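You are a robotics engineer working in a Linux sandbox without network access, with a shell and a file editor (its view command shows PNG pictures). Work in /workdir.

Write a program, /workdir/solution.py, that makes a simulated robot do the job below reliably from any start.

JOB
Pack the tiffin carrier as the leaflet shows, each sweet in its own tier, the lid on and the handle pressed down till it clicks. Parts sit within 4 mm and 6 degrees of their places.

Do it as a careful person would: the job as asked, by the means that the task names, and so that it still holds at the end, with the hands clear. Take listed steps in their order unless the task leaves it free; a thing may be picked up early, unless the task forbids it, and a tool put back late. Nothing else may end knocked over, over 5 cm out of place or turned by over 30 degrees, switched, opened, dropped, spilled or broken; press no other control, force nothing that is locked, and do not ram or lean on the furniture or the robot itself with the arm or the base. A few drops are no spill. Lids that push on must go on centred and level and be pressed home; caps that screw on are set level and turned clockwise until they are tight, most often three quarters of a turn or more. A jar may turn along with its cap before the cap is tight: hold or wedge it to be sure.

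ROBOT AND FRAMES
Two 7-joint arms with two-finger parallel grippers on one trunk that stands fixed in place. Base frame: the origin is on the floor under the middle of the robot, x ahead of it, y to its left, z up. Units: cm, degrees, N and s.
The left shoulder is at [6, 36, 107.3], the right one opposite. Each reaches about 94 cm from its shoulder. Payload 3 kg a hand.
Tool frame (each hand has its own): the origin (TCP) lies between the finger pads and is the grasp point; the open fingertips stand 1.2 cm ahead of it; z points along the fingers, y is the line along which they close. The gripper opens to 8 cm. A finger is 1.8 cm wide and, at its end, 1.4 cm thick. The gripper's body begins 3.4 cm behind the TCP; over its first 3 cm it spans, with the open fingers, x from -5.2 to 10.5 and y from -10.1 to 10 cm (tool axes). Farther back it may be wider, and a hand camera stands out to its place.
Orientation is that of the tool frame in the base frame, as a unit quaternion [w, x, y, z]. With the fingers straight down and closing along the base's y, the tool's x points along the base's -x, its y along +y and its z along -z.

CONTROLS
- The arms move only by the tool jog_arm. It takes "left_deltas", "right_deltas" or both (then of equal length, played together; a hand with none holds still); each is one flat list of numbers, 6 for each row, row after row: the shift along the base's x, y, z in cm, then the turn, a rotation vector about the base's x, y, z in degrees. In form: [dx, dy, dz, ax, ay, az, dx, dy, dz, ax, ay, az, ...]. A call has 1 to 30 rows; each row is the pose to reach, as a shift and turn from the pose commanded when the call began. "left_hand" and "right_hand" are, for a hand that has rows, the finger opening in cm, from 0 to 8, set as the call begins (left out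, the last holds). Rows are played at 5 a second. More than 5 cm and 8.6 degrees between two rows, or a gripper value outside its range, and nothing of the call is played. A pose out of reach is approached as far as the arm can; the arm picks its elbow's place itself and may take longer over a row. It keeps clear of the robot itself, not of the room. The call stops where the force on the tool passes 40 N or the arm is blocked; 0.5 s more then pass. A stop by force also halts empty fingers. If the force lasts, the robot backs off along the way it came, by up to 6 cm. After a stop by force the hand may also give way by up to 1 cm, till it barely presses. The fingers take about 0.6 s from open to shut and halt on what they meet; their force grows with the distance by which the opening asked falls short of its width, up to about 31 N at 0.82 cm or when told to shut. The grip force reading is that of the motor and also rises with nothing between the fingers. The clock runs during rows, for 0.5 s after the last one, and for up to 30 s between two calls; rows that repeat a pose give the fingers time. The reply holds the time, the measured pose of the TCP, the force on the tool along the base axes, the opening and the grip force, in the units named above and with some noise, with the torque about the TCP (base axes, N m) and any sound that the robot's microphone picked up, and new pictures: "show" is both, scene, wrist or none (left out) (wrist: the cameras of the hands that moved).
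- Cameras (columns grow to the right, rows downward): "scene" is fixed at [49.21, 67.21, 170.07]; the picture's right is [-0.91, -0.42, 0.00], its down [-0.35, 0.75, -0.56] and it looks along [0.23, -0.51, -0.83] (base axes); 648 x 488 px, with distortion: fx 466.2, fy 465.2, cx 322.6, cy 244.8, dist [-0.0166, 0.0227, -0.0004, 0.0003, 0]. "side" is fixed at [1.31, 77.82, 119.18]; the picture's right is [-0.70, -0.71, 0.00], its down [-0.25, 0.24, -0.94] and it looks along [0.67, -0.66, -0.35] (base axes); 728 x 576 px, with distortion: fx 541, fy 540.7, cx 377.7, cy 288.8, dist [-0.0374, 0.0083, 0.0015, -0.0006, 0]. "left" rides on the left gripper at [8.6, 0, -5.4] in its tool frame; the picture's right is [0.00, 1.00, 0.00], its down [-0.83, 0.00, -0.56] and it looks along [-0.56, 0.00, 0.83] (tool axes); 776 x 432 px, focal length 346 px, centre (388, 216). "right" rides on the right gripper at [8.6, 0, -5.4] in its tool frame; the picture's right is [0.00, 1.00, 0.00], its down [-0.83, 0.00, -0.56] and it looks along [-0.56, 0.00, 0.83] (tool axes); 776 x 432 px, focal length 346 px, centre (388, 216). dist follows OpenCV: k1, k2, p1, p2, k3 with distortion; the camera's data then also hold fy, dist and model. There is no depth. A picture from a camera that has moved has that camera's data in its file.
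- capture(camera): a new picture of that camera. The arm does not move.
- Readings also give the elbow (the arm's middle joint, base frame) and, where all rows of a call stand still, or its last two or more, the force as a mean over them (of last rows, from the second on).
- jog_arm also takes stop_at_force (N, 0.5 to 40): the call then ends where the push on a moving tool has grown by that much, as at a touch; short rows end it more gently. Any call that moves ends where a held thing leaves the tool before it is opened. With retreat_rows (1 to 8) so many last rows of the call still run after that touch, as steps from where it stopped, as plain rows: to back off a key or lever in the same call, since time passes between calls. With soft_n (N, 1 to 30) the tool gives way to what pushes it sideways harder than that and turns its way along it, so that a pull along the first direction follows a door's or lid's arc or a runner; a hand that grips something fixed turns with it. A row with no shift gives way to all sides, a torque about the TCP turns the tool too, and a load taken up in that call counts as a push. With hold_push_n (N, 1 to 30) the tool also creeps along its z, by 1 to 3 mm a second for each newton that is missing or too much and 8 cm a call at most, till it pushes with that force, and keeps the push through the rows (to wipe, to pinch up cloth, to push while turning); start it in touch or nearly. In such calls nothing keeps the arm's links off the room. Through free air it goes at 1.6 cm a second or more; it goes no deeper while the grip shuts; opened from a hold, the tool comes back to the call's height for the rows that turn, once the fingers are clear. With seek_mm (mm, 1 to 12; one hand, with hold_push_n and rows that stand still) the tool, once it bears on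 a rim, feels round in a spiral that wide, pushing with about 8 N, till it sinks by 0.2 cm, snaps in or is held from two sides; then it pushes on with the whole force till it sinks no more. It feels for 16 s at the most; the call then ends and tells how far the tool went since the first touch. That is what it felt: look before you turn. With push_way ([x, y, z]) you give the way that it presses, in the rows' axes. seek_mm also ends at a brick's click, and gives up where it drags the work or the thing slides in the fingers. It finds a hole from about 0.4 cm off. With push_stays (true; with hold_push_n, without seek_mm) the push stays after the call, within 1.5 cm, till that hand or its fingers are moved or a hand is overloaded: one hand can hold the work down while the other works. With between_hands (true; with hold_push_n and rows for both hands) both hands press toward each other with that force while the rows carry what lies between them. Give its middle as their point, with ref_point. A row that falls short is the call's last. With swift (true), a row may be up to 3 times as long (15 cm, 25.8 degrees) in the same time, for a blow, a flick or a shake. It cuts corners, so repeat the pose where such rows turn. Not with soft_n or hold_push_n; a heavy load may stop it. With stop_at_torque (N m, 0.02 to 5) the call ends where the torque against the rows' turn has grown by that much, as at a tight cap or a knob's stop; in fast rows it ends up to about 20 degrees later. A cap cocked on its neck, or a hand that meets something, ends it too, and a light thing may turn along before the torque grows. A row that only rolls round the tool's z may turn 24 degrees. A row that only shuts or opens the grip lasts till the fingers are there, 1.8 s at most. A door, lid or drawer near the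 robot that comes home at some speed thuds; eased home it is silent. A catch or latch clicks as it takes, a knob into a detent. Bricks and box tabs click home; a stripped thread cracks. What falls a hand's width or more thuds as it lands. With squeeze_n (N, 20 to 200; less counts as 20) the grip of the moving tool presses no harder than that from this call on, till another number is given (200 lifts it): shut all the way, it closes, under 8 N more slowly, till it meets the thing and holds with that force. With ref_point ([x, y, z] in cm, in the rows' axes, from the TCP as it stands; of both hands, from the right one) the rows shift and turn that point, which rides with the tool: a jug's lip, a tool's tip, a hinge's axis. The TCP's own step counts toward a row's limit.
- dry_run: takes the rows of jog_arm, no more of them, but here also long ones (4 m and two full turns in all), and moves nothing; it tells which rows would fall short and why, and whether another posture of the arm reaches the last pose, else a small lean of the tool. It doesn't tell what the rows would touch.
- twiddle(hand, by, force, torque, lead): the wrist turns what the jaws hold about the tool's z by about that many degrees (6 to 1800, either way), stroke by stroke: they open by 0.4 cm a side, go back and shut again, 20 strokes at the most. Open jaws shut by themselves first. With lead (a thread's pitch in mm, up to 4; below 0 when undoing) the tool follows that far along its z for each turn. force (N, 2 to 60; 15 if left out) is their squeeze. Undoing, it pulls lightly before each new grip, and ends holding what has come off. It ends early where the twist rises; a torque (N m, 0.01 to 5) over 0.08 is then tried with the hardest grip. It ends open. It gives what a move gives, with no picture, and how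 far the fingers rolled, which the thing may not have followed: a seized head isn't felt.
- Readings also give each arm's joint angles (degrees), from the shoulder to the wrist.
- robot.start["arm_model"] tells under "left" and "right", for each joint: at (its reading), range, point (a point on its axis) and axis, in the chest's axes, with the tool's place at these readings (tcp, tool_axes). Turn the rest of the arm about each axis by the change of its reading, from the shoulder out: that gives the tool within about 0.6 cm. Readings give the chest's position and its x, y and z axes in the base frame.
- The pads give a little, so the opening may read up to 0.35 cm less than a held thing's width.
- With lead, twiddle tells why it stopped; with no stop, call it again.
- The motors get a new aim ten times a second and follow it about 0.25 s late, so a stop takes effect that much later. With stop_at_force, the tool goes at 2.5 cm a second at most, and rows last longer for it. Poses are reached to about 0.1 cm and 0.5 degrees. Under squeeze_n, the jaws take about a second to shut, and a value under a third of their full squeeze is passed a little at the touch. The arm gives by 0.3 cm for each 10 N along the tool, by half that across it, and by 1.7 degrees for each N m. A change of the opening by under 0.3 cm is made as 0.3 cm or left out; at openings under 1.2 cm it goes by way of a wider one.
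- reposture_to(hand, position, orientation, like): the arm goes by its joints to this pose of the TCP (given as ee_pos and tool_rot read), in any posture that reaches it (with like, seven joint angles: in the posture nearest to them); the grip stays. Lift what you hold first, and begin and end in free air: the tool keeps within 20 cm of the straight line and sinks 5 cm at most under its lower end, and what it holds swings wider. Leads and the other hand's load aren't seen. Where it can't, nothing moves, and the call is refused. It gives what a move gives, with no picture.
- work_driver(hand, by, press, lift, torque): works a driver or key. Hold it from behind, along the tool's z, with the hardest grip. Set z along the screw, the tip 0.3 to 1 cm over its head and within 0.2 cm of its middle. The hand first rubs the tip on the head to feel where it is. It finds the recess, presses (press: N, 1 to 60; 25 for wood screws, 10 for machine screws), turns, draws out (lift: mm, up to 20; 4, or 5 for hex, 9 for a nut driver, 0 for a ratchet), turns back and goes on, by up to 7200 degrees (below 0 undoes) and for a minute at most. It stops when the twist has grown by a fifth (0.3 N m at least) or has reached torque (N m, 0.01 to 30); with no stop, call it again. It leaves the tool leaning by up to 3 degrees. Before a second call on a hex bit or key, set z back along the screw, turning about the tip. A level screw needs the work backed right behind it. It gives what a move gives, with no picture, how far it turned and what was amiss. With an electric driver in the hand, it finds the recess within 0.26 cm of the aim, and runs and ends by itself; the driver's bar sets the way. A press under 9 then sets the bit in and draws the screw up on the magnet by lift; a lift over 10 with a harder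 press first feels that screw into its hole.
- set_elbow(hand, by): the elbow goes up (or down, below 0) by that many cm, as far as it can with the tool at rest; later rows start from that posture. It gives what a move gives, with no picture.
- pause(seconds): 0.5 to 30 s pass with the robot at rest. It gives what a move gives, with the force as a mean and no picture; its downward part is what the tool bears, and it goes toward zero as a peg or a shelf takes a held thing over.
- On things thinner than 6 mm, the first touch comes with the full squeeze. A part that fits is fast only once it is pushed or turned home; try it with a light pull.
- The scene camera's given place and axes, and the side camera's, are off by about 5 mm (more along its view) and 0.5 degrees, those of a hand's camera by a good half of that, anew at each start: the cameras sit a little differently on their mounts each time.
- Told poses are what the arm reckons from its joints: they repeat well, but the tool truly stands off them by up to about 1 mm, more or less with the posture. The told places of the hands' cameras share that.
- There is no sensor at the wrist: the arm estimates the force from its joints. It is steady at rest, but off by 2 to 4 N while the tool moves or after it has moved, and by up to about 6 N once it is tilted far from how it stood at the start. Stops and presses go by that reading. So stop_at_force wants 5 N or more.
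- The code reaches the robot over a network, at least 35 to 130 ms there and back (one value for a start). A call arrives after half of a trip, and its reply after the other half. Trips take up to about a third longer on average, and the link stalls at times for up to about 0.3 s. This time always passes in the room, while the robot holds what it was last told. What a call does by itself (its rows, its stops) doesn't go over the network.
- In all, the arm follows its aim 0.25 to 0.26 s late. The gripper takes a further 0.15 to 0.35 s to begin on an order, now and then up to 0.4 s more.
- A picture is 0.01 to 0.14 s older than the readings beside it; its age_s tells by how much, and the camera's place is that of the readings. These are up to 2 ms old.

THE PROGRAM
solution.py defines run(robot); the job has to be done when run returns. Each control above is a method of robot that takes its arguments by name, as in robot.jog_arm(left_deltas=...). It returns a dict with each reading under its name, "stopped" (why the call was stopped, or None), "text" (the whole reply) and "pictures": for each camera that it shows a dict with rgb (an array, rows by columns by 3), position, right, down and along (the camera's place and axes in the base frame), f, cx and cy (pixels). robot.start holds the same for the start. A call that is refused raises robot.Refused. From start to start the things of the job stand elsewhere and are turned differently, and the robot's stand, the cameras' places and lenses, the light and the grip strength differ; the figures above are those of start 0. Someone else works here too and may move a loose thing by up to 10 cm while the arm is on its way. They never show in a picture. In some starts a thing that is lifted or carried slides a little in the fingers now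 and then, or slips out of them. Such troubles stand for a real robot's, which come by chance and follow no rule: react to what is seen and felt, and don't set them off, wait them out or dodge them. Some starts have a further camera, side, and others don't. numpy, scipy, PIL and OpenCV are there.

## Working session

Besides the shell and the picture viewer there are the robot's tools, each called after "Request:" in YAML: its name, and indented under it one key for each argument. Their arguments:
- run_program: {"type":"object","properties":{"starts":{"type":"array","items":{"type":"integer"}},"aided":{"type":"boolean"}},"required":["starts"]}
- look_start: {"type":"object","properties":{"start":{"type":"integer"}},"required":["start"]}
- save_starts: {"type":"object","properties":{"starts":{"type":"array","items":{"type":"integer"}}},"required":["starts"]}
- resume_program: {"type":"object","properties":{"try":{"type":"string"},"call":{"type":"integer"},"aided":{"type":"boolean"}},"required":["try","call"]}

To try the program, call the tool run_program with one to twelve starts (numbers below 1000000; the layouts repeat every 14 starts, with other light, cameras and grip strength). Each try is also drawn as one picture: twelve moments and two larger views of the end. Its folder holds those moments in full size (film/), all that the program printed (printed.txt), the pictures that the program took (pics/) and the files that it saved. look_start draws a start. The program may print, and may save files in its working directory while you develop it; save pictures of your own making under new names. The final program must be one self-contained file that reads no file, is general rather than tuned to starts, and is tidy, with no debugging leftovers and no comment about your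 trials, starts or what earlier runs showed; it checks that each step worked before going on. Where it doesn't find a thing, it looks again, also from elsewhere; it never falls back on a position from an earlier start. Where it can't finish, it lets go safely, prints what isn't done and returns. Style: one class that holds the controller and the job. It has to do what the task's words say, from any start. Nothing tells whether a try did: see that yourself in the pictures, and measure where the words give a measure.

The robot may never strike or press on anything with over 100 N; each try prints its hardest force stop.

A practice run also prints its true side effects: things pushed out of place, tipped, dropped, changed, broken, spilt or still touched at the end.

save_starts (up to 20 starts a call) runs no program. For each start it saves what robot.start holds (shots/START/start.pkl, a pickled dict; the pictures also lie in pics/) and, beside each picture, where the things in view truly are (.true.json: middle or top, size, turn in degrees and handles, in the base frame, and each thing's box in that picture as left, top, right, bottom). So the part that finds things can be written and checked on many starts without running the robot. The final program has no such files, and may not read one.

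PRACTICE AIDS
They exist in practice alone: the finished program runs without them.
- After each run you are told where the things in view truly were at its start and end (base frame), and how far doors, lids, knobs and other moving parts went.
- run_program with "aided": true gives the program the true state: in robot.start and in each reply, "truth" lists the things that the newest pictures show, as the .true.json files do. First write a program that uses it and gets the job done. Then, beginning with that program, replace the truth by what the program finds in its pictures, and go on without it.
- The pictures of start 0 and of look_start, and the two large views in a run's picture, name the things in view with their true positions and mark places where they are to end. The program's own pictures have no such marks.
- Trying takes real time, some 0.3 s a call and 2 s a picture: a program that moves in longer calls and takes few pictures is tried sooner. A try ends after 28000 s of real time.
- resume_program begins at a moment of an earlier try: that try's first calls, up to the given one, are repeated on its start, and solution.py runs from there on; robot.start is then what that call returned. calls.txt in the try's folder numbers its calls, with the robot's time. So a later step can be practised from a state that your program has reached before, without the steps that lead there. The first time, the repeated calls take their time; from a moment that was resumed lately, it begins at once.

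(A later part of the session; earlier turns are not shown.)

```bash
cd /workdir/dev && cat mk.sh && wc -l src/* && cat src/1_geometry.py src/2_parts.py
```

```text
#!/bin/bash
cd /workdir/dev; cat src/[1-5]*.py > /tmp/clean.py
if [ "$1" = final ]; then grep -v 'DEBUG' /tmp/clean.py > ../solution.py; else cat /tmp/clean.py src/9_debug.txt $1 > ../solution.py; fi
python3 -c "import ast;ast.parse(open('/workdir/solution.py').read())"; wc -l ../solution.py
  104 src/1_geometry.py
  100 src/2_parts.py
  305 src/3_vision.py
  350 src/4_plan.py
  430 src/5_job.py
   70 src/9_debug.txt
 1359 total
"""Packs the tiffin carrier: three tiers with a sweet in each, then the lid and the handle.

Lengths are in cm and angles in degrees. A pose is a 4x4 matrix. A part's own frame has its
origin under its middle, z up and x along its lugs or its grip.
"""
from collections import Counter
from functools import partial
from itertools import product
from types import SimpleNamespace as Record

import cv2
import numpy as np
from numpy.linalg import inv, norm
from scipy.optimize import least_squares
from scipy.sparse import csr_matrix
from scipy.sparse.csgraph import dijkstra
from scipy.spatial import cKDTree
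from scipy.spatial.transform import Rotation

# ------------------------------------------------------------------------------ geometry


def pose(shift=(0, 0, 0), turn=(0, 0, 0)):
    """The pose that turns by a rotation vector and then shifts."""
    matrix = np.eye(4)
    matrix[:3, :3] = Rotation.from_rotvec(np.array(turn, float), degrees=True).as_matrix()
    matrix[:3, 3] = shift
    return matrix


def raised(height):
    return pose((0, 0, height))


def turned(yaw):
    return pose(turn=(0, 0, yaw))


def turn_of(matrix):
    return Rotation.from_matrix(matrix[:3, :3]).as_rotvec(degrees=True)


def tilt_of(matrix):
    return np.degrees(np.arccos(np.clip(matrix[2, 2], -1, 1)))


def heading(vector):
    return np.degrees(np.arctan2(vector[1], vector[0]))


def apart(one, other):
    """The distance and the angle between two poses."""
    return norm(one[:3, 3] - other[:3, 3]), norm(turn_of(one @ inv(other)))


def unit(vectors):
    return vectors / np.maximum(norm(vectors, axis=-1, keepdims=True), 1e-9)


def carry(matrix, points):
    return np.asarray(points, float) @ matrix[:3, :3].T + matrix[:3, 3]


def circle(radius, z, count):
    angles = np.arange(count) * 2 * np.pi / count
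    return np.c_[radius * np.cos(angles), radius * np.sin(angles), np.full(count, z)]


def mirrored(rows):
    """The rows and their twins half a turn about z (columns: point, direction, radius)."""
    rows = np.array(rows, float)
    return np.r_[rows, rows * [-1, -1, 1, -1, -1, 1, 1][:rows.shape[1]]]


def twin_boxes(centre, half):
    return [(twin, np.array(half)) for twin in mirrored([centre])]


# ------------------------------------------------------------------------------ the parts
# An edge row is a point, a direction and a radius: 0 for a sharp edge, else one of the two
# outlines of a round bar.


def edges(corners, count, radius=0.0, closed=False):
    """Edge rows along a line of corners, count of them on each stretch."""
    corners = np.array(corners, float)
    ends = np.roll(corners, -1, 0) if closed else corners[1:]
    steps = (np.arange(count)[:, None] + 0.5) / count
    rows = np.vstack([np.c_[a + steps * (b - a), np.tile([*unit(b - a), radius], (count, 1))]
                      for a, b in zip(corners, ends)])
    return np.r_[rows, rows * [1, 1, 1, -1, -1, -1, 1]] if radius else rows


def ring(radius, z, count, bar=0.0):
    return edges(circle(radius / np.cos(np.pi / count), z, count), 1, bar, closed=True)


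def rectangle(x0, x1, y, z, count):
    return edges([(x0, -y, z), (x1, -y, z), (x1, y, z), (x0, y, z)], count, closed=True)


def post(x0, x1, y, z0, z1, count):
    return np.vstack([edges([(x, s * y, z0), (x, s * y, z1)], count)
                      for x in (x0, x1) for s in (1, -1)])


def shape(rows, solid, boxes=(), cans=(), probes=(), **more):
    """What a part looks like and how much room it takes.

    rows: its edges. solid: points on its surface. boxes (centre, half size) and cans (radius,
    bottom, top, height of the floor) hide what is behind them. probes: (colour, points, share
    of the points that show it). hub: its round edges, where the others depend on its turn.
    tint: the colour whose outline is sought, with slack for an uneven one. rest: how it is put
    on the table. lies: the poses in which it is sought there.
    """
    usual = dict(hub=None, tint=None, slack=0.0, rest=np.eye(4), lies=[np.eye(4)])
    return Record(edges=np.vstack(rows), solid=np.vstack(solid), boxes=list(boxes),
                  cans=list(cans), probes=list(probes), **{**usual, **more})


def with_edges(part, rows):
    return Record(**{**vars(part), "edges": rows, "hub": None})


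def frame_shape():
    disc = ring(5.2, 0.27, 80)
    tabs = [edges([(5.3, y, 0.27), (6.4, y, 0.27)], 4) for y in (0.72, -0.72)]
    uprights = mirrored(np.vstack([post(6.45, 6.75, 0.6, 0.6, 16.9, 14), *tabs]))
    tips = mirrored([(6.6, 0.55, 17.5), (6.6, -0.55, 17.5)])
    return shape([disc, uprights], [disc[::3, :3], uprights[:, :3], tips],
                 boxes=twin_boxes((6.6, 0, 8.6), (0.12, 0.57, 8.6)), hub=disc,
                 probes=[("steel", np.r_[circle(4.2, 0.3, 12), circle(2, 0.3, 6)], 1)])


def tier_shape(colour):
    body = np.vstack([ring(5.38, 4.99, 60, 0.17), ring(5.5, 0.55, 30),
                      edges([(0, 0, 1), (0, 0, 4.5)], 5, 5.5)])
    lug = edges([(5.7, -1.12, 4.67), (7.29, -1.12, 4.67), (7.29, 1.12, 4.67), (5.7, 1.12, 4.67)], 6)
    lugs = mirrored(np.r_[lug, rectangle(6.37, 6.83, 0.68, 4.67, 3)])
    return shape([body, lugs],
                 [circle(5.3, 5.2, 36), circle(5.4, 3, 24), circle(5, 0, 18), mirrored(lug)[::2, :3]],
                 boxes=twin_boxes((6.4, 0, 4.15), (0.8, 1.05, 0.45)), cans=[(5.35, 0.1, 5.05, 0.55)],
                 probes=[("cream", circle(4, 5, 12), 0.8), (colour, circle(5.5, 2.8, 20), 0.3)], hub=body)


def sweet_shape(filling):
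    solid = [circle(2.45, 2.6, 14), circle(2, 0, 10), circle(1, 3.3, 4)]
    top = (filling, circle(1.6, 2.7, 10), 0.9)
    if filling == "pink":
        return shape([ring(1.7, 2.35, 40, 0.65)[:40]], solid, probes=[top], tint="pink", slack=0.3)
    return shape([ring(2.26, 2.57, 48), ring(2.07, 0.05, 20)], solid,
                 cans=[(2.1, 1.2, 2.6, 2.6), (1.9, 0, 1.2, 0.1)],
                 probes=[top, ("leaf", np.r_[circle(2.4, 2.6, 12), circle(2.3, 1.5, 12)], 0.3)])


def lid_shape():
    knob = np.r_[ring(0.96, 3.56, 16), edges([(0, 0, 2), (0, 0, 3.3)], 4, 1.06)]
    return shape([ring(5.42, 0.85, 60), knob],
                 [circle(5.5, 0.8, 30), circle(5, 0, 12), circle(3, 1.5, 14), circle(1.05, 3.55, 8)],
                 cans=[(5.2, 0, 0.7, 0.7), (0.9, 1, 3.3, 3.3)],
                 probes=[("cream", circle(4.3, 1.1, 14), 0.9), ("navy", circle(0.5, 3, 4), 0.8)])


def handle_shape():
    grip = edges([(-3, 0, 6.6), (3, 0, 6.6)], 20, 0.83)
    bend = [(4.63 + 1.97 * np.cos(a), 0, 4.63 + 1.97 * np.sin(a)) for a in np.linspace(0, np.pi / 2, 7)]
    leg = np.r_[edges([(6.6, 0, 2.5), bend[0]], 5, 0.28), edges([*bend, (3.8, 0, 6.6)], 1, 0.28)]
    socket = np.r_[rectangle(5.94, 7.26, 1.44, 2.3, 4), rectangle(5.94, 7.26, 1.44, 0, 4),
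                   post(5.94, 7.26, 1.44, 0, 2.3, 4)]
    bar = edges([(-3.6, 0, 6.6), (3.6, 0, 6.6)], 8)[:, :3]
    around = [bar + (0, y, z) for y, z in ((0.83, 0), (-0.83, 0), (0, 0.83), (0, -0.83))]
    lying = pose((0, 6.53, 1.75), (98, 0, 0))
    return shape([grip, mirrored(leg), mirrored(socket)],
                 [*around, mirrored(leg[:12])[:, :3], mirrored(socket[::2])[:, :3]],
                 boxes=[*twin_boxes((6.6, 0, 1.15), (0.6, 1.38, 1.1)),
                        (np.array([0, 0, 6.6]), np.array([3.5, 0.55, 0.55]))],
                 probes=[("black", np.r_[bar + (0, 0, 0.45), bar - (0, 0, 0.45)], 0.8)], rest=lying,
                 lies=[turned(yaw) @ lying for yaw in range(0, 360, 10)] + [turned(yaw) for yaw in range(0, 180, 10)])


SHAPES = {
    "frame": frame_shape(),
    "green tier": tier_shape("green"), "palm cake": sweet_shape("gold"),
    "yellow tier": tier_shape("yellow"), "cotton cake": sweet_shape("pink"),
    "blue tier": tier_shape("blue"), "coconut custard": sweet_shape("cream"),
    "lid": lid_shape(), "handle": handle_shape(),
}
ORDER = list(SHAPES)  # as on the leaflet
TIERS, SWEETS = ORDER[1:7:2], ORDER[2:7:2]
SEATS = dict(zip(ORDER, [0, 0.32, 0.92, 5.12, 5.72, 9.92, 10.52, 14.55, 15.8]))  # heights in the carrier


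def carrier_shape(count):
    """The frame with the first parts of the leaflet in their seats, count of them in all."""
    parts = [(SHAPES[name], np.array([0, 0, SEATS[name]])) for name in ORDER[:count] if name not in SWEETS]
    top, lift = parts[min(len(parts), 5) - 1]
    sweet = [SHAPES[name].solid + (0, 0, SEATS[name]) for name in ORDER[count - 1:count] if name in SWEETS]
    hub = top.edges if top.hub is None else top.hub
    return shape([part.edges + [*up, 0, 0, 0, 0] for part, up in parts],
                 [part.solid + up for part, up in parts] + sweet,
                 [(centre + up, half) for part, up in parts for centre, half in part.boxes],
                 [np.add(can, [0, up[2], up[2], up[2]]) for part, up in parts for can in part.cans],
                 [(colour, points + lift, share) for colour, points, share in top.probes],
                 hub=hub + [*lift, 0, 0, 0, 0])
```

```bash
cd /workdir/dev && cat src/4_plan.py
```

```text
# ------------------------------------------------------------------------------ planning
# A world maps the names of the things that stand on the table to their shapes and poses.

SIDES = {"left": 1, "right": -1}
SWEET_RELEASE = 5.4  # an opening just clear of a sweet, that fits inside a tier
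TRANSIT = TABLE + 26  # a height of the TCP at which hand and load pass over the carrier
LEANS = (0, 10, -10, 20, -20, 30, -30, 40, -40)
NEAR_EDGE = 54.5  # x of the table's edge
HANDLE_GRIP = pose((0, 0, 6.6), (0, 180, 0))  # the tool on the upright handle
OFFER = turned(180) @ pose(turn=(41, 0, 0))  # the handle as the right hand holds it out to the left


def shoulder(hand):
    return np.array([6, 36 * SIDES[hand], 107.3])


def down(point, yaw=0.0, lean=0.0):
    """A tool pose with the fingers down, leaning about the line along which they close."""
    return pose(point, (0, 0, yaw)) @ pose(turn=(0, 180 + lean, 0))


def levelled(where, height=0.0):
    """The pose stood upright about the point at that height on its axis."""
    return pose(carry(where, (0, 0, height)), (0, 0, heading(where[:, 0]))) @ raised(-height)


def on_table(where):
    return pose((*where[:2, 3], TABLE), (0, 0, heading(where[:, 0])))


def grips(name):
    """The ways to take a part: their cost, the opening, and the tool's pose on the part as the
    fingers close (pose) and once it hangs in them (held)."""
    if name == "frame":
        ways = [(0, (x, 0, 15.5), yaw, 3) for x in (6.6, -6.6) for yaw in (90, -90)]
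    elif name == "handle":
        ways = [(0, (x, 5.4, 2.2), yaw, 4) for x in (6.6, -6.6) for yaw in (90, -90)]
        ways += [(0.5, (x, 0, 1.8), yaw, 4) for x in (0, 2.2, -2.2) for yaw in (0, 180)]
    elif name in TIERS:
        ways = [(abs(angle % 180 - 90) / 20, carry(turned(angle), (5.35, 0, 4)), angle + quarter, 3)
                for angle in range(0, 360, 15) if 30 <= angle % 180 <= 150 for quarter in (90, -90)]
    else:
        point, opening = ((0, 0, 3.35), 4.5) if name == "lid" else ((0, 0, 2.9), 6.6)
        ways = [(0, point, yaw, opening) for yaw in np.arange(7.5, 360, 15)]
    found = []
    for cost, point, yaw, opening in ways:
        for lean in LEANS:
            held = inv(SHAPES[name].rest) @ down(point, yaw, lean)
            found.append(Record(cost=cost + abs(lean) / 15, pose=held, held=held, opening=opening, yaw=yaw, lean=lean))
            # Pinched aslant from outside, a tier tips up until its wall lies flat on the pads.
            for slant in (10, 20, 30) * (name in TIERS and abs(lean) <= 10):
                tipped = pose(point, slant * unit(np.cross((0, 0, 1), point))) @ down((0, 0, 0), yaw, lean)
                found.append(Record(cost=cost + abs(lean) / 15 + slant / 8, pose=tipped, held=held, opening=3.6, yaw=yaw, lean=lean))
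    return found


GRIPS = {name: grips(name) for name in ORDER}
BAR_GRIPS = [Record(cost=abs(lean) / 15, pose=tool, held=tool, opening=4.5, yaw=yaw, lean=lean)
             for yaw in (0, 180) for lean in LEANS[:5] for tool in [HANDLE_GRIP @ pose(turn=(0, 0, yaw)) @ pose(turn=(0, lean, 0))]]


def posture(hand, tool):
    """The reach to spare, the wrist's roll from mid range, and points along wrist and forearm."""
    base, z = shoulder(hand), tool[:3, 2]
    wrist, elbow = tool[:3, 3] - 20.7 * z, base
    for _ in range(2):
        back = unit(elbow - wrist - z * ((elbow - wrist) @ z))
        joint = wrist + 8.8 * back
        span = norm(joint - base)
        if elbow is base:
            spare = 71.9 - span
        out, along = (joint - base) / span, span / 2 - 238 / span
        elbow = base + along * out + np.sqrt(max(32.7 ** 2 - along ** 2, 0)) * unit((0, 0, 1) - out * out[2])
    across = tool[:3, :3] @ np.array([back @ tool[:3, 1], -back @ tool[:3, 0], 0])
    roll = heading((back @ tool[:3, 0], back @ tool[:3, 1])) + 45 * SIDES[hand]
    inner = joint + 7 * SIDES[hand] * across
    return spare, (roll + 180) % 360 - 180, np.array([wrist, joint, inner, inner + 10 * unit(elbow - joint)])


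def reach_into(site, hand):
    """The reach that the hand has to spare at the bottom of a carrier that stands there."""
    return posture(hand, down(carry(site, (0, 0, 3.5))))[0]


def strain(hand, tool):
    """What it costs the arm to hold a pose: infinite beyond its reach or its wrist's range."""
    spare, roll, _ = posture(hand, tool)
    if spare < 0.7 or abs(roll) > 152:
        return np.inf
    return 0.7 * max(3 - spare, 0) + (roll / 150) ** 4


def hand_blocks(hand, opening):
    """The hand as boxes (centre, half size, rounding) in the tool frame; the first four are fingers."""
    y = opening / 2
    return np.array([(0, y + 0.72, 0.25, 0.9, 0.72, 0.95, 0), (0, -y - 0.72, 0.25, 0.9, 0.72, 0.95, 0),
                     (0, y + 1.3, -2.05, 1.05, 1.3, 1.35, 0), (0, -y - 1.3, -2.05, 1.05, 1.3, 1.35, 0),
                     (0, 0, -6.85, 3.1, 10.1, 3.45, 0), (-4.1, 0, -6.2, 1.1, 1.6, 1.8, 0),
                     (6.8, 0, -7, 3.7, 1.4, 3, 0), (0, 0, -20, 0, 0, 6, 4.5),
                     (3.9, 3.9 * SIDES[hand], -13.8, 0, 0, 0, 3)])


def clearance(hand, tool, opening, foreign, own):
    """The gap that hand and arm leave to the table, its far side and the given points.

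    The fingers are free to touch the own points.
    """
    blocks, points = hand_blocks(hand, opening), np.r_[foreign, own]
    local = carry(inv(tool), points)
    near = np.flatnonzero(norm(local + (0, 0, 10), axis=1) < 22)
    gaps = norm(np.maximum(abs(local[near, None] - blocks[:, :3]) - blocks[:, 3:6], 0), axis=2) - blocks[:, 6]
    gaps[near >= len(foreign), :4] = np.inf
    corners = carry(tool, blocks[:7, None, :3] + blocks[:7, None, 3:6] * CORNERS)
    heights = corners[..., 2] - TABLE
    tall = points[points[:, 2] > TABLE + 8]
    arm = norm(tall[:, None] - posture(hand, tool)[2], axis=2) - 6.5
    return min(gaps.min(initial=9), arm.min(initial=9), 5 * heights[:4].min(), heights[4:].min() - 0.8,
               (97 + 0.5 * heights - corners[..., 0]).min())


def crowding(gap):
    return max(2.5 - gap, 0) if gap > 0.5 else np.inf


def cloud(world, *left_out):
    return np.vstack([np.zeros((0, 3))] + [carry(where, part.solid) for name, (part, where) in world.items()
                                           if name not in left_out])


def at_height(tool, height):
    """The pose raised to that height, if it is lower."""
    return raised(max(height - tool[2, 3], 0)) @ tool


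def grips_of(name, where):
    return BAR_GRIPS if name == "handle" and tilt_of(where) < 45 else GRIPS[name]


def grasp_pose(name, where):
    return levelled(where, 2.4) if name in SWEETS else where


def pick_cost(world, name, hand, grip):
    part, where = world[name]
    tool = grasp_pose(name, where) @ grip.pose
    foreign, own = cloud(world, name), carry(where, part.solid)
    askew = 15 * abs(where[:3, 2] @ tool[:3, 1]) * (name in SWEETS)
    return askew + crowding(min(clearance(hand, tool @ raised(back), grip.opening, foreign, own) for back in (0, -5)))


def place_cost(world, name, hand, tool, opening, onto=None):
    cost = max(strain(hand, tool), strain(hand, at_height(tool, TRANSIT)))
    if cost < np.inf:
        own = cloud({onto: world[onto]} if onto else {})
        cost += crowding(clearance(hand, tool, opening, cloud(world, name, onto), own))
    return cost


def plan_move(world, name, goals, ways, hands=SIDES, onto=None, suits=lambda goal: True):
    """The cheapest hand, grip and goal to bring a part to one of the goals (cost, pose), or None."""
    where = grasp_pose(name, world[name][1])
    picks = [(grip.cost + strain(hand, where @ grip.pose), hand, grip) for hand in hands for grip in ways]
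    best, placings, suited = Record(cost=np.inf), {}, {}
    for cost, hand, grip in sorted(picks, key=lambda pick: pick[0]):
        if cost >= best.cost:
            break
        cost += pick_cost(world, name, hand, grip)
        for index, (extra, goal) in enumerate(goals):
            if cost + extra >= best.cost:
                continue
            tool = goal @ grip.held
            key = hand, (tool.round(2) + 0).tobytes()
            if key not in placings:
                placings[key] = place_cost(world, name, hand, tool, grip.opening, onto)
            if cost + extra + placings[key] < best.cost:
                if index not in suited:
                    suited[index] = suits(goal)
                if suited[index]:
                    best = Record(cost=cost + extra + placings[key], hand=hand, grip=grip, goal=goal)
    return best if best.cost < np.inf else None


def turns_of(name):
    """The turns about its axis that leave a part the same."""
    return [turned(yaw) for yaw in range(0, 360, 15 if name in SWEETS or name == "lid" else 180)]


def seats_of(world, name):
    return [world["frame"][1] @ raised(SEATS[name]) @ turn for turn in turns_of(name)]


def plan_packing(world, name):
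    """The move that takes a part to its seat; for a lying handle, to where the left hand takes it over."""
    ways = [way for way in grips_of(name, world[name][1]) if name not in SWEETS or not way.lean]
    if tilt_of(world[name][1]) < 45:
        return plan_move(world, name, [(0, seat) for seat in seats_of(world, name)], ways, onto="frame")
    goals, others = [], cKDTree(cloud(world, name)[:, :2])
    for x, y, z in product((66, 73), range(-28, 21, 8), (5, 8, 12, 18, 27)):
        offer = pose((x, y, TABLE + z)) @ OFFER
        room = others.query(carry(offer, SHAPES[name].solid)[:, :2])[0].min()
        cost = z / 4 + (73 - x) / 8 + crowding(room - 3)
        goals.append((cost + place_cost(world, name, "left", offer @ HANDLE_GRIP, 5), offer))
    return plan_move(world, name, goals, [way for way in ways if way.yaw == -90 and abs(way.lean) <= 10], ["right"])


def plan_overlook(site):
    """The hand and its pose for a look down into the carrier."""
    ways = [(hand, down((*site[:2, 3], TRANSIT + 2), yaw)) for hand in SIDES for yaw in range(0, 360, 30)]
    return min(ways, key=lambda way: strain(*way) + min(strain(way[0], raised(-22) @ way[1]), 9))


def plan_centring(world, name, hand):
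    """The tool's pose that takes a sweet inside its tier with the fingers farthest from the wall."""
    where, axis = world[name][1], world["frame"][1][:3, 3]

    def cost(tool):
        corners = carry(tool, CORNERS * (0.9, SWEET_RELEASE / 2 + 1.5, 0))
        return 10 * norm((corners - axis)[:, :2], axis=1).max() + place_cost(world, name, hand, tool, 6, "frame")

    tools = [down(carry(where, (0, 0, 3.4)), yaw) for yaw in range(0, 360, 8)]
    return min(tools, key=cost) if min(map(cost, tools)) < np.inf else None


def free_spots(world, name, bare, hands):
    """Bare places for a part, well within reach of the hands and apart from each other, best first."""
    radius = 7.3 if name not in SWEETS else 2.6
    under = norm((GRID - world[name][1][:3, 3])[..., :2], axis=2) < radius * (name not in SWEETS)
    room = cv2.distanceTransform(np.uint8(bare | under), cv2.DIST_L2, 5) - radius
    spots, others = GRID[room > 0.5], cloud(world, name)
    gaps = cKDTree(others[:, :2]).query(spots[:, :2])[0] - radius
    costs = np.where(gaps > 1, 0.4 * np.maximum(8 - gaps, 0), np.inf) + 0.5 * np.maximum(3 - room[room > 0.5], 0)
    for hand, (comfort, weight) in hands.items():
        costs += np.minimum(0.6 * np.maximum(norm((spots - shoulder(hand))[:, :2], axis=1) - comfort, 0), weight)
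    costs += (0.25 if name == "frame" else 0.1) * np.maximum(NEAR_EDGE + 16 - spots[:, 0], 0)
    costs += 0.25 * np.maximum(spots[:, 1] - 60, 0)
    if name != "frame":
        costs += 0.4 * np.maximum(24 - norm((spots - world["frame"][1][:3, 3])[:, :2], axis=1), 0)
    costs += 0.02 * norm((spots - world[name][1][:3, 3])[:, :2], axis=1)
    found = []
    while len(found) < 8 and costs.min(initial=np.inf) < np.inf:
        found.append((costs.min(), spots[costs.argmin()]))
        costs[norm(spots - found[-1][1], axis=1) < 5] = np.inf
    return found


def plan_staging(world, name, bare):
    """The move that brings a part to a free place from which it can be packed."""
    where, rest, finishers = world[name][1], SHAPES[name].rest, ["right"]
    if tilt_of(where) < 45:
        rest, finishers = np.eye(4), [hand for hand in SIDES if reach_into(world["frame"][1], hand) > 1]
    plans = []
    for hand in SIDES:
        spots = [spot for last in finishers for spot in free_spots(world, name, bare, {hand: (78, 99), last: (72, 99)})[:3]]
        goals = [(cost, pose(spot, (0, 0, yaw)) @ rest) for cost, spot in spots for yaw in range(0, 360, 45)]
        plans.append(plan_move(world, name, goals, grips_of(name, where), [hand],
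                               suits=lambda goal: plan_packing({**world, name: (SHAPES[name], goal)}, name)))
    return min(filter(None, plans), key=lambda plan: plan.cost, default=None)


def outlook(world, first):
    """What packing the parts from the first on would cost, with the things standing as they do."""
    world, total = dict(world), 0
    for count in range(first, len(ORDER)):
        name = ORDER[count]
        world["frame"] = carrier_shape(count), world["frame"][1]
        if name in world:
            plan = plan_packing(world, name)
            if plan:
                total += plan.cost
            else:
                where = grasp_pose(name, world[name][1])
                can_lift = any(strain(hand, where @ grip.pose) < np.inf and pick_cost(world, name, hand, grip) < np.inf
                               for grip in GRIPS[name] for hand in SIDES)
                total += 10 if can_lift else 100
            del world[name]
    return total


def plan_site(world, count, bare):
    """The move that stands the carrier where the rest is best packed, or None if it stands there."""
    part, where = world["frame"]
    lowest, best = outlook(world, count) - 4 if reach_into(where, "left") > 1.5 else np.inf, None
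    for cost, spot in free_spots(world, "frame", bare, {"left": (75, 99), "right": (76, 5)}):
        if cost > 20 or lowest < 16 and best:
            break
        plan = plan_move(world, "frame", [(abs(yaw % 180 - 90) / 60, pose(spot, (0, 0, yaw))) for yaw in range(0, 360, 30)],
                         GRIPS["frame"])
        total = plan.cost + outlook({**world, "frame": (part, plan.goal)}, count) if plan else np.inf
        if total < lowest:
            lowest, best = total, plan
    return best


def waypoints(hand, start, target, stride, least=1):
    """Poses along the straight way; the wrist rolls the way round that stays within its range."""
    def split(tool):
        swing = Rotation.align_vectors([tool[:3, 2]], [(0, 0, -1)])[0].as_rotvec(degrees=True)
        about = heading(tool[:3, 3] - shoulder(hand)) - 45 * SIDES[hand] + posture(hand, tool)[1]
        yaw = heading(-(pose(turn=-swing) @ tool)[:, 0])
        return np.r_[tool[:3, 3], swing, about + (yaw - about + 180) % 360 - 180]

    first, change = split(start), split(target) - split(start)
    count = max(int(max(norm(change[:3]) / stride, (norm(change[3:6]) + abs(change[6])) / 7.5)) + 1, least)
    steps = first + change * np.arange(1, count + 1)[:, None] / count
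    return [pose(step[:3], step[3:6]) @ down((0, 0, 0), step[6]) for step in steps]


def ground_track(things, bare, hand, ends, radius):
    """The corners of a way between the ends over bare table, where a slip does the least harm."""
    cells = GRID[..., :2]
    gap, gap_to_tall = (cKDTree(points[:, :2]).query(cells)[0] for points in (things, things[things[:, 2] > TABLE + 8]))
    room = cv2.distanceTransform(np.uint8(bare), cv2.DIST_L2, 5)
    reach = max(70, *norm(ends - shoulder(hand)[:2], axis=1))
    risk = (1 + 8 * np.clip(1 + (radius - gap) / 3, 0, 1) + 6 * (gap_to_tall < 13) + 2 * (room < radius)
            + 0.8 * np.maximum(NEAR_EDGE + radius + 6 - cells[..., 0], 0) + np.maximum(cells[..., 0] - 88, 0)
            + 4 * np.maximum(norm(cells - shoulder(hand)[:2], axis=2) - reach, 0))
    nodes = np.r_[ends, cells[::3, ::3].reshape(-1, 2)]
    a, b = cKDTree(nodes).query_pairs(16, output_type="ndarray").T
    passed = nodes[a, None] + np.linspace(0.05, 0.95, 10)[:, None] * (nodes[b] - nodes[a])[:, None]
    rows, columns = np.clip(np.rint(passed - cells[0, 0]), 0, np.subtract(risk.shape, 1)).astype(int).T
    costs = risk[rows, columns].mean(0) * norm(nodes[b] - nodes[a], axis=1) + 0.5
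    onward = dijkstra(csr_matrix((costs, (a, b)), (len(nodes),) * 2), False, 1, return_predecessors=True)[1]
    track = [0]
    while track[-1] != 1:
        track.append(onward[track[-1]])
    return nodes[track]


def low_route(world, bare, hand, body, start, target):
    """Poses that carry a load (body: its points in the tool frame) no higher than need be."""
    things, middle = cloud(world), body.mean(0)
    radius = max(norm(((body - middle) @ tool[:3, :3].T)[:, :2], axis=1).max() for tool in (start, target))
    track = ground_track(things, bare, hand, np.array([carry(tool, middle)[:2] for tool in (start, target)]), radius)
    run = np.r_[0, np.cumsum(norm(np.diff(track, axis=0), axis=1))]
    tools = [start, *waypoints(hand, start, target, 99, int(run[-1] / 2.5) + 1)]
    for index, along in enumerate(np.linspace(0, run[-1], len(tools))):
        spot = np.array([np.interp(along, run, track[:, axis]) for axis in (0, 1)])
        bottom = [*carry(tools[index], middle)[:2], carry(tools[index], body)[:, 2].min()]
        overreach = 0.7 - posture(hand, pose(np.r_[spot, TABLE + 2.2] - bottom) @ tools[index])[0]
        spot += max(overreach, 0) * unit(shoulder(hand)[:2] - spot)
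        floor = things[norm(things[:, :2] - spot, axis=1) < radius + 1.5, 2].max(initial=TABLE)
        low = pose(np.r_[spot, floor + 2.2] - bottom) @ tools[index]
        lift = next((lift + 2 for lift in range(22, -1, -2) if clearance(hand, raised(lift) @ low, 4, things, things[:0]) < 1.5), 0)
        tools[index] = raised(lift) @ low
    tools[0], tools[-1] = at_height(tools[0], start[2, 3]), at_height(tools[-1], target[2, 3])
    heights, steps = np.array([tool[2, 3] for tool in tools]), np.arange(len(tools))
    tools = [start, *(at_height(tool, (heights - 4 * abs(steps - index)).max()) for index, tool in enumerate(tools)), target]
    return [step for a, b in zip(tools, tools[1:]) for step in waypoints(hand, a, b, 2.8)]
```

```bash
cd /workdir/dev && cat src/5_job.py
```

```text
# ------------------------------------------------------------------------------ the job

LOOKOUTS = [{"left": down((56, 32, 110)), "right": down((56, -16, 110))},
            {"left": down((68, 16, 106), 75), "right": down((68, -28, 106), 75)},
            {"left": down((68, 48, 106), -75), "right": down((68, 4, 106), -75)}]
SEARCH_ORDER = ["lid", *TIERS, *SWEETS, "frame", "handle"]  # the most distinctive first
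SOFT_CLOSING = (5.2, 4.85, 4.5)  # in one go the jaws would overshoot and dent a sweet
TIP = 17.5  # height of the uprights
TRIES = 10  # for each part


class TiffinPacker:
    """Controller and job. A step that goes wrong raises RuntimeError and is tried again."""

    def __init__(self, robot):
        self.robot, self.readings = robot, robot.start
        self.mounts = {hand: np.eye(4) for hand in SIDES}  # corrections of the cameras' poses
        self.places = {}  # where the things on the table stand; "frame" is the growing carrier
        self.loads = {}  # for a hand that holds a part: its name and its pose in the tool frame
        self.packed = 1  # how many parts of ORDER the carrier is made of
        self.bare = np.zeros(GRID.shape[:2], bool)  # where there is room on the table top
        self.calibrated = self.sited = self.clicked = False

    # -------------------------------------------------------------------------- moving

    def tool(self, hand):
        w, x, y, z = self.readings[f"{hand}_tool_rot"]
        return pose(self.readings[f"{hand}_ee_pos"], Rotation.from_quat([x, y, z, w]).as_rotvec(degrees=True))

    def width(self, hand):
        return self.readings[f"{hand}_width"]

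    def jog(self, hand, poses, opening=None, **options):
        """Plays the poses. Gives the reason if the move was cut short."""
        for first in range(0, len(poses), 20):
            start = self.tool(hand)
            if first and apart(start, poses[first - 1])[0] > 0.5:
                break
            rows = [np.r_[step[:3, 3] - start[:3, 3], turn_of(step @ inv(start))] for step in poses[first:first + 20]]
            options[f"{hand}_deltas"] = np.ravel(rows).round(3).tolist()
            if opening is not None:
                options[f"{hand}_hand"] = float(opening)
            self.readings = self.robot.jog_arm(**options)
            self.clicked |= "snap" in str(self.readings.get("heard"))
            if hand in self.loads and self.width(hand) < 0.15:
                raise RuntimeError(f"the {self.loads.pop(hand).name} slipped out of the fingers")
            if self.readings["stopped"]:
                return self.readings["stopped"]
        return ""

    def set_fingers(self, hand, opening):
        self.jog(hand, [self.tool(hand)], opening)

    def feel(self, hand, target, force, stride=0.5):
        """Goes toward the target until something resists with that force; tells whether it did."""
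        return bool(self.jog(hand, waypoints(hand, self.tool(hand), target, stride), stop_at_force=force))

    def move(self, hand, target, opening=None, within=0.5, route=None):
        """Goes through free air, straight or by the route, to within that distance of the target."""
        for _ in range(4):
            start = self.tool(hand)
            poses = route(start, target) if route else waypoints(hand, start, target, 2.8 if hand in self.loads else 4.5)
            stopped = self.jog(hand, poses, opening)
            if stopped and "left the tool" not in stopped:
                raise RuntimeError(f"the {hand} arm was {stopped}")
            if stopped and hand in self.loads:
                self.check_load(hand, self.look(hand))
            distance, angle = apart(self.tool(hand), target)
            if distance < within and angle < 5 * within:
                return
        if distance > 0.5 or angle > 2.5:
            raise RuntimeError(f"the {hand} arm does not get to its pose")

    def travel(self, hand, target, opening=None):
        """Takes an empty hand up, across and down to the target."""
        if self.tool(hand)[2, 3] < TRANSIT - 0.5:
            self.move(hand, at_height(self.tool(hand), TRANSIT))
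        self.move(hand, at_height(target, TRANSIT), opening)
        if target[2, 3] < TRANSIT:
            self.move(hand, target)

    def convey(self, hand, target):
        """Takes a loaded hand to the target, low over the table."""
        load = self.loads[hand]
        body = carry(load.pose, self.shape_of(load.name).solid)
        self.move(hand, target, route=partial(low_route, self.world(), self.bare, hand, body))

    def park(self, hand):
        self.travel(hand, down((44, 44 * SIDES[hand], 108)), 8)

    # -------------------------------------------------------------------------- looking

    def shape_of(self, name):
        return carrier_shape(self.packed) if name == "frame" else SHAPES[name]

    def world(self):
        return {name: (self.shape_of(name), where) for name, where in self.places.items()}

    def others(self, name):
        """All that may hide a part: the other things on the table and in the hands."""
        held = {load.name: (self.shape_of(load.name), self.tool(hand) @ load.pose) for hand, load in self.loads.items()}
        return [thing for other, thing in {**self.world(), **held}.items() if other != name]

    def look(self, hand):
        picture = self.robot.capture(camera=hand)["pictures"][hand]
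        return make_view(picture, hand, self.width(hand), self.mounts[hand])

    def seek(self, name, views, known):
        """Seeks a part on the table; the next one also in the carrier, and leaning on something."""
        spots = GRID[GRID[..., 0] > NEAR_EDGE]
        for _, where in known:
            spots = spots[norm(spots[:, :2] - where[:2, 3], axis=1) > 4.5]
        ways = [(spots, (0.8, 0.8, 0.02, 0.05, 0.05, 3) if name == "frame" else (0.8, 0.8, 0.4, 2.5, 2.5, 6))]
        if name == ORDER[self.packed] and "frame" in self.places:
            seats = np.array(list(product(range(-2, 3), range(-2, 3), [SEATS[name]])))
            ways += [(carry(self.places["frame"], seats), ways[0][1]), (spots, (0.8, 0.8, 1.2, 10, 10, 6))]
        for spots, spread in ways:
            found = search(self.shape_of(name), spots, views, known, spread)
            if found.sure > SURE:
                break
        return found

    def observe(self, views, wanted=()):
        """Follows the things that the views show; seeks those that have gone and the wanted ones.

        Gives the names of the things that were seen.
        """
        seen, missing = set(), set(wanted)

        def note(name, found):
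            if found.sure > SURE:
                self.places[name] = on_table(found.pose) if name == "frame" else found.pose
                seen.add(name)
                missing.discard(name)
            else:
                missing.add(name)

        for name, (part, where) in self.world().items():
            near = views_of(part, where, views, self.others(name), 2)
            if near:
                spread = (0.5, 0.5, 0.02, 0.05, 0.05, 3) if name == "frame" else (0.5, 0.5, 0.2, 1.5, 1.5, 3)
                note(name, recognise(part, where, near, spread, self.others(name)))
        for name in [name for name in SEARCH_ORDER if name in missing]:
            note(name, self.seek(name, views, [thing for other, thing in self.world().items() if other not in missing]))
        return seen

    def survey(self, thorough=False):
        """Looks over the table, and from further places as long as a loose thing isn't seen."""
        views, loose = [], ["frame", *ORDER[self.packed:]]
        for lookout in LOOKOUTS:
            for hand in sorted(SIDES, key=lambda hand: SIDES[hand] * (self.tool(hand) - lookout[hand])[1, 3]):
                self.travel(hand, lookout[hand], 8)
                views.append(self.look(hand))
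            if not thorough or lookout is LOOKOUTS[-1]:
                seen = self.observe(views, loose)
                if seen >= set(loose):
                    break
        wood, board = (np.array([sample(colour_map(view, colour), project(view, GRID)) for view in views])
                       for colour in ("wood", "board"))
        self.bare = (self.bare | (wood.max(0) > 0.3)) & (board.sum(0) <= 0.6 * np.maximum(wood, board).sum(0) + 0.05)
        for name in loose[:2]:
            if name not in seen:
                raise RuntimeError(f"the {name} is nowhere to be seen")
        return views

    def check_load(self, hand, view):
        """Measures how the part lies in the fingers. A sweet can only slide down in them."""
        load, tool = self.loads[hand], self.tool(hand)
        spreads = [(0.04, 0.02, 0.4, 0.5, 1, 1)] if load.name in SWEETS else np.outer((0.7, 2.5), (0.3, 0.08, 0.3, 1.5, 3, 1.5))
        fits = [fit(self.shape_of(load.name), tool @ load.pose, [view], spread, self.others(load.name), tool) for spread in spreads]
        found = fits[-1] if fits[-1].support > fits[0].support + 0.08 else fits[0]
        if DEBUG is not None: DEBUG.append(('load', hand, load, view, found, fits))
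        if found.support > 0.42:
            load.pose = inv(tool) @ found.pose
        elif load.name not in SWEETS:
            raise RuntimeError(f"the {load.name} isn't seen in the fingers as it was taken")
        elif self.readings[f"{hand}_gripper_force"] < 0.8:
            self.release(hand, SWEET_RELEASE)
            raise RuntimeError(f"the {load.name} slipped out of the fingers")

    # -------------------------------------------------------------------------- handling

    def reach_for(self, hand, name, tool):
        """Brings the open fingers round a part, gently."""
        self.move(hand, tool @ raised(-3.5), within=0.1)
        if self.feel(hand, tool, 8):
            self.move(hand, tool @ raised(-5))
            raise RuntimeError(f"the fingers met something at the {name}")

    def close_on(self, hand, name, expected):
        for opening in SOFT_CLOSING if name in SWEETS else [0]:
            self.set_fingers(hand, opening)
        if self.width(hand) < 0.15:
            self.set_fingers(hand, 3)
            raise RuntimeError(f"the fingers missed the {name}")
        self.loads[hand] = Record(name=name, pose=expected, nominal=expected)

    def release(self, hand, opening):
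        del self.loads[hand]
        self.set_fingers(hand, opening)

    def pick(self, name, plan):
        hand, grip = plan.hand, plan.grip
        self.park(next(other for other in SIDES if other != hand))

        def grasp():
            return grasp_pose(name, self.places[name]) @ grip.pose

        planned = grasp()
        self.travel(hand, raised(7) @ planned @ raised(-5), grip.opening)
        for near in (False, True):
            if near:
                self.move(hand, grasp() @ raised(-4.5))
            if name not in self.observe([self.look(hand)]) or np.any(np.greater(apart(grasp(), planned), (2, 15))):
                raise RuntimeError(f"the {name} isn't where it was")
        self.reach_for(hand, name, grasp())
        self.close_on(hand, name, inv(grip.held))
        where = self.places.pop(name)
        self.loads[hand].pose = inv(grasp_pose(name, where) @ grip.held) @ where
        self.move(hand, raised(2.5) @ self.tool(hand))
        self.check_load(hand, self.look(hand))

    def holding(self, hand, goal):
        """The tool's pose that has the load at the goal. A tilted sweet settles level by itself."""
        load = self.loads[hand]
        if load.name not in SWEETS:
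            return goal @ inv(load.pose)
        upright = goal @ inv(load.nominal)
        return pose(carry(goal, (0, 0, 2.4)) - carry(upright @ load.pose, (0, 0, 2.4))) @ upright

    def lower(self, hand, goal):
        """Lowers the load until it stands; tells whether that is at the goal."""
        tool = self.holding(hand, goal)
        if self.loads[hand].name in SWEETS:
            self.feel(hand, raised(0.05) @ tool, 6)
        else:
            for force in (7, 12):
                self.feel(hand, raised(-0.5) @ tool, force)
                if self.tool(hand)[2, 3] < tool[2, 3] + 0.35:
                    break
        if DEBUG is not None: DEBUG.append(('lower', hand, tool))
        return self.tool(hand)[2, 3] < tool[2, 3] + 0.8

    def set_down(self, hand, goal):
        name = self.loads[hand].name
        self.convey(hand, raised(2.5) @ self.holding(hand, goal))
        self.lower(hand, goal)
        self.release(hand, self.width(hand) + 2)
        self.places[name] = goal
        self.move(hand, self.tool(hand) @ raised(-5))

    def unload(self, hand):
        """Puts what the hand still holds on a free place of the table."""
        other, load = next(other for other in SIDES if other != hand), self.loads[hand]
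        self.move(other, self.tool(other) @ raised(-4))
        self.park(other)
        world = {**self.world(), load.name: (self.shape_of(load.name), self.tool(hand) @ load.pose)}
        goals = [(cost, pose(spot, (0, 0, yaw)) @ rest) for cost, spot in free_spots(world, load.name, self.bare, {hand: (72, 99)})
                 for yaw in range(0, 360, 30) for rest in (world[load.name][0].rest, np.eye(4))]
        if not goals:
            raise RuntimeError(f"there is no room to put the {load.name} down")
        costs = [cost + place_cost(world, load.name, hand, self.holding(hand, goal), self.width(hand) + 2) for cost, goal in goals]
        self.set_down(hand, goals[np.argmin(costs)][1])

    # -------------------------------------------------------------------------- packing

    def take_over(self, offer):
        """The right hand holds the handle out, and the left takes it by its grip."""
        def grasp():
            self.check_load("right", self.look("right"))
            return self.tool("right") @ self.loads["right"].pose @ HANDLE_GRIP

        self.convey("right", self.holding("right", offer))
        self.travel("left", grasp() @ raised(-12), 4.5)
        self.reach_for("left", "handle", grasp())
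        self.close_on("left", "handle", inv(HANDLE_GRIP))
        self.release("right", 4)
        self.move("right", self.tool("right") @ raised(-6))
        self.park("right")

    def insert(self, name, hand, seat):
        """Takes the held part to its seat (a pose in the carrier), looking twice on the way down."""
        site = self.places["frame"]
        last = TIP - 2.8 if name in TIERS else SEATS[name] + 5.5 if name in SWEETS else TIP + 0.8

        def above(height):
            return raised(height - SEATS[name]) @ self.holding(hand, self.places["frame"] @ seat)

        self.convey(hand, above(TIP + 2.5))
        for height in (TIP + 2.5, last):
            self.move(hand, above(height), within=0.15)
            view = self.look(hand)
            self.check_load(hand, view)
            seen = self.observe([view])
            if "frame" not in seen and height != last:  # the load may hide it
                self.move(hand, pose(9 * unit((shoulder(hand) - site[:3, 3]) * (1, 1, 0))) @ self.tool(hand))
                seen = self.observe([self.look(hand)])
            if "frame" not in seen and height != last or np.any(np.greater(apart(self.places["frame"], site), (2, 15))):
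                raise RuntimeError("the carrier isn't where it was")
            self.move(hand, above(height), within=0.06)
        self.clicked = False
        if not self.lower(hand, self.places["frame"] @ seat):
            raise RuntimeError(f"the {name} doesn't go down all the way")
        self.release(hand, SWEET_RELEASE if name in SWEETS else 2.2 if name in TIERS else 4)
        self.places[name] = self.places["frame"] @ seat

    def inspect(self, name, hand):
        """Looks at a part in the carrier from above; gives how far aside, up and turned it is from its seat."""
        if self.tool(hand)[2, 3] < TRANSIT + 1.5:
            self.move(hand, at_height(self.tool(hand), TRANSIT + 2))
        self.set_fingers(hand, 8)
        view = self.look(hand)
        if name not in self.observe([view], [name]):
            raise RuntimeError(f"the {name} isn't seen in the carrier")
        where, seat = self.places[name], self.places["frame"] @ raised(SEATS[name])
        if name in SWEETS and apart(where, seat)[0] < 3:
            guess = pose((*where[:2, 3], seat[2, 3]))
            where = self.places[name] = fit(SHAPES[name], guess, [view], (0.3, 0.3, 0.04, 0.3, 0.3, 1), self.others(name)).pose
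        turn = min(apart(where, seat)[1] for seat in seats_of(self.world(), name)) if name in (*TIERS, "handle") else tilt_of(where)
        if DEBUG is not None: DEBUG.append(('seat', name, view, where, seat, turn))
        return norm((where - seat)[:2, 3]), (where - seat)[2, 3], turn

    def centre_sweet(self, name, hand):
        """Takes a sweet again inside its tier and sets it in the middle."""
        tool = plan_centring(self.world(), name, hand)
        if tool is None:
            raise RuntimeError(f"the {name} can't be reached in its tier")
        centred = pose((*(self.places["frame"] - self.places[name])[:2, 3], 0)) @ tool
        self.travel(hand, raised(5) @ tool, SWEET_RELEASE + 0.4)
        self.reach_for(hand, name, tool)
        for opening in SOFT_CLOSING:
            self.set_fingers(hand, opening)
        for step in (raised(0.3) @ tool, raised(0.3) @ centred, centred):
            self.move(hand, step, within=0.06)
        self.set_fingers(hand, SWEET_RELEASE)
        self.places[name] = centred @ inv(tool) @ self.places[name]

    def press_handle(self, hand):
        """Presses on the grip with the shut fingers, harder and harder, until the catches click."""
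        tools = [self.places["handle"] @ grip.pose for grip in BAR_GRIPS if abs(grip.lean) <= 10]
        tool = min(tools, key=lambda tool: strain(hand, tool) + abs(tilt_of(tool) - 180) / 5)
        self.travel(hand, raised(4) @ tool, 0)
        for force, stride in ((7, 0.3), (14, 0.2), (22, 0.2), (30, 0.2), (38, 0.4)):
            if not self.clicked:
                self.feel(hand, raised(-1) @ tool, force, stride)

    def settle(self, name, hand):
        """Checks the part that is in the carrier and sees it home; tells whether it is packed now."""
        for slack in (0.2, 0.25, 0.33) if name in SWEETS else (1.0,) if name in TIERS else (0.5, 0.5):
            aside, up, turn = self.inspect(name, hand)
            if name in SWEETS and slack < aside < 3 and abs(up) < 0.4:
                self.centre_sweet(name, hand)
            elif aside > slack or abs(up) > 0.4 or turn > 4.5:
                return False
            elif name == "handle" and not self.clicked:
                self.press_handle(hand)
            else:
                del self.places[name]
                self.packed += 1
                return True
        raise RuntimeError(f"the {name} doesn't go home")

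    def pack(self, name, plan):
        hand, seat = plan.hand, inv(self.places["frame"]) @ plan.goal
        self.pick(name, plan)
        if tilt_of(plan.goal) > 10:
            self.take_over(plan.goal)
            hand = "left"
            seat = inv(self.places["frame"]) @ min(seats_of(self.world(), name), key=lambda seat: strain("left", seat @ HANDLE_GRIP))
        self.insert(name, hand, seat)
        if not self.settle(name, hand):
            raise RuntimeError(f"the {name} doesn't sit right")

    def advance(self):
        """Takes the next step: frees the hands, stands the carrier well, or moves the next part."""
        for hand in list(self.loads):
            self.unload(hand)
        if not self.calibrated:
            views = self.survey(thorough=True)
            self.mounts = calibrate(views, [thing for name, thing in self.world().items() if name not in SWEETS])
            self.calibrated = True
        self.survey()
        name = ORDER[self.packed]
        if norm((self.places[name] - self.places["frame"])[:2, 3]) < 3:
            hand, tool = plan_overlook(self.places["frame"])
            self.park(next(other for other in SIDES if other != hand))
            self.travel(hand, tool)
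            if self.settle(name, hand):
                return
        world = self.world()
        if not self.sited and (plan := plan_site(world, self.packed, self.bare)):
            self.pick("frame", plan)
            self.set_down(plan.hand, plan.goal)
            self.sited = True
            return
        self.sited = True
        if plan := plan_packing(world, name):
            self.pack(name, plan)
        elif plan := plan_staging(world, name, self.bare):
            self.pick(name, plan)
            self.set_down(plan.hand, plan.goal)
        else:
            self.sited = False
            raise RuntimeError(f"there is no way to bring the {name} to the carrier")

    def attempt(self, step, *arguments):
        try:
            step(*arguments)
        except (RuntimeError, self.robot.Refused) as trouble:
            print(f"Trouble: {trouble}.")
            if DEBUG is not None: DEBUG.append(('note', 'TROUBLE c%d' % self.robot.calls, trouble))

    def run(self):
        tries = Counter()
        while self.packed < len(ORDER) and tries[self.packed] < TRIES:
            tries[self.packed] += 1
            self.attempt(self.advance)
        for hand in list(self.loads):
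            self.attempt(self.unload, hand)
        for hand in SIDES:
            if hand not in self.loads:
                self.attempt(self.park, hand)
        undone = ", ".join(ORDER[self.packed:])
        print(f"Not packed: {undone}." if undone else "The carrier is packed and its handle has clicked.")


def run(robot):
    TiffinPacker(robot).run()
```

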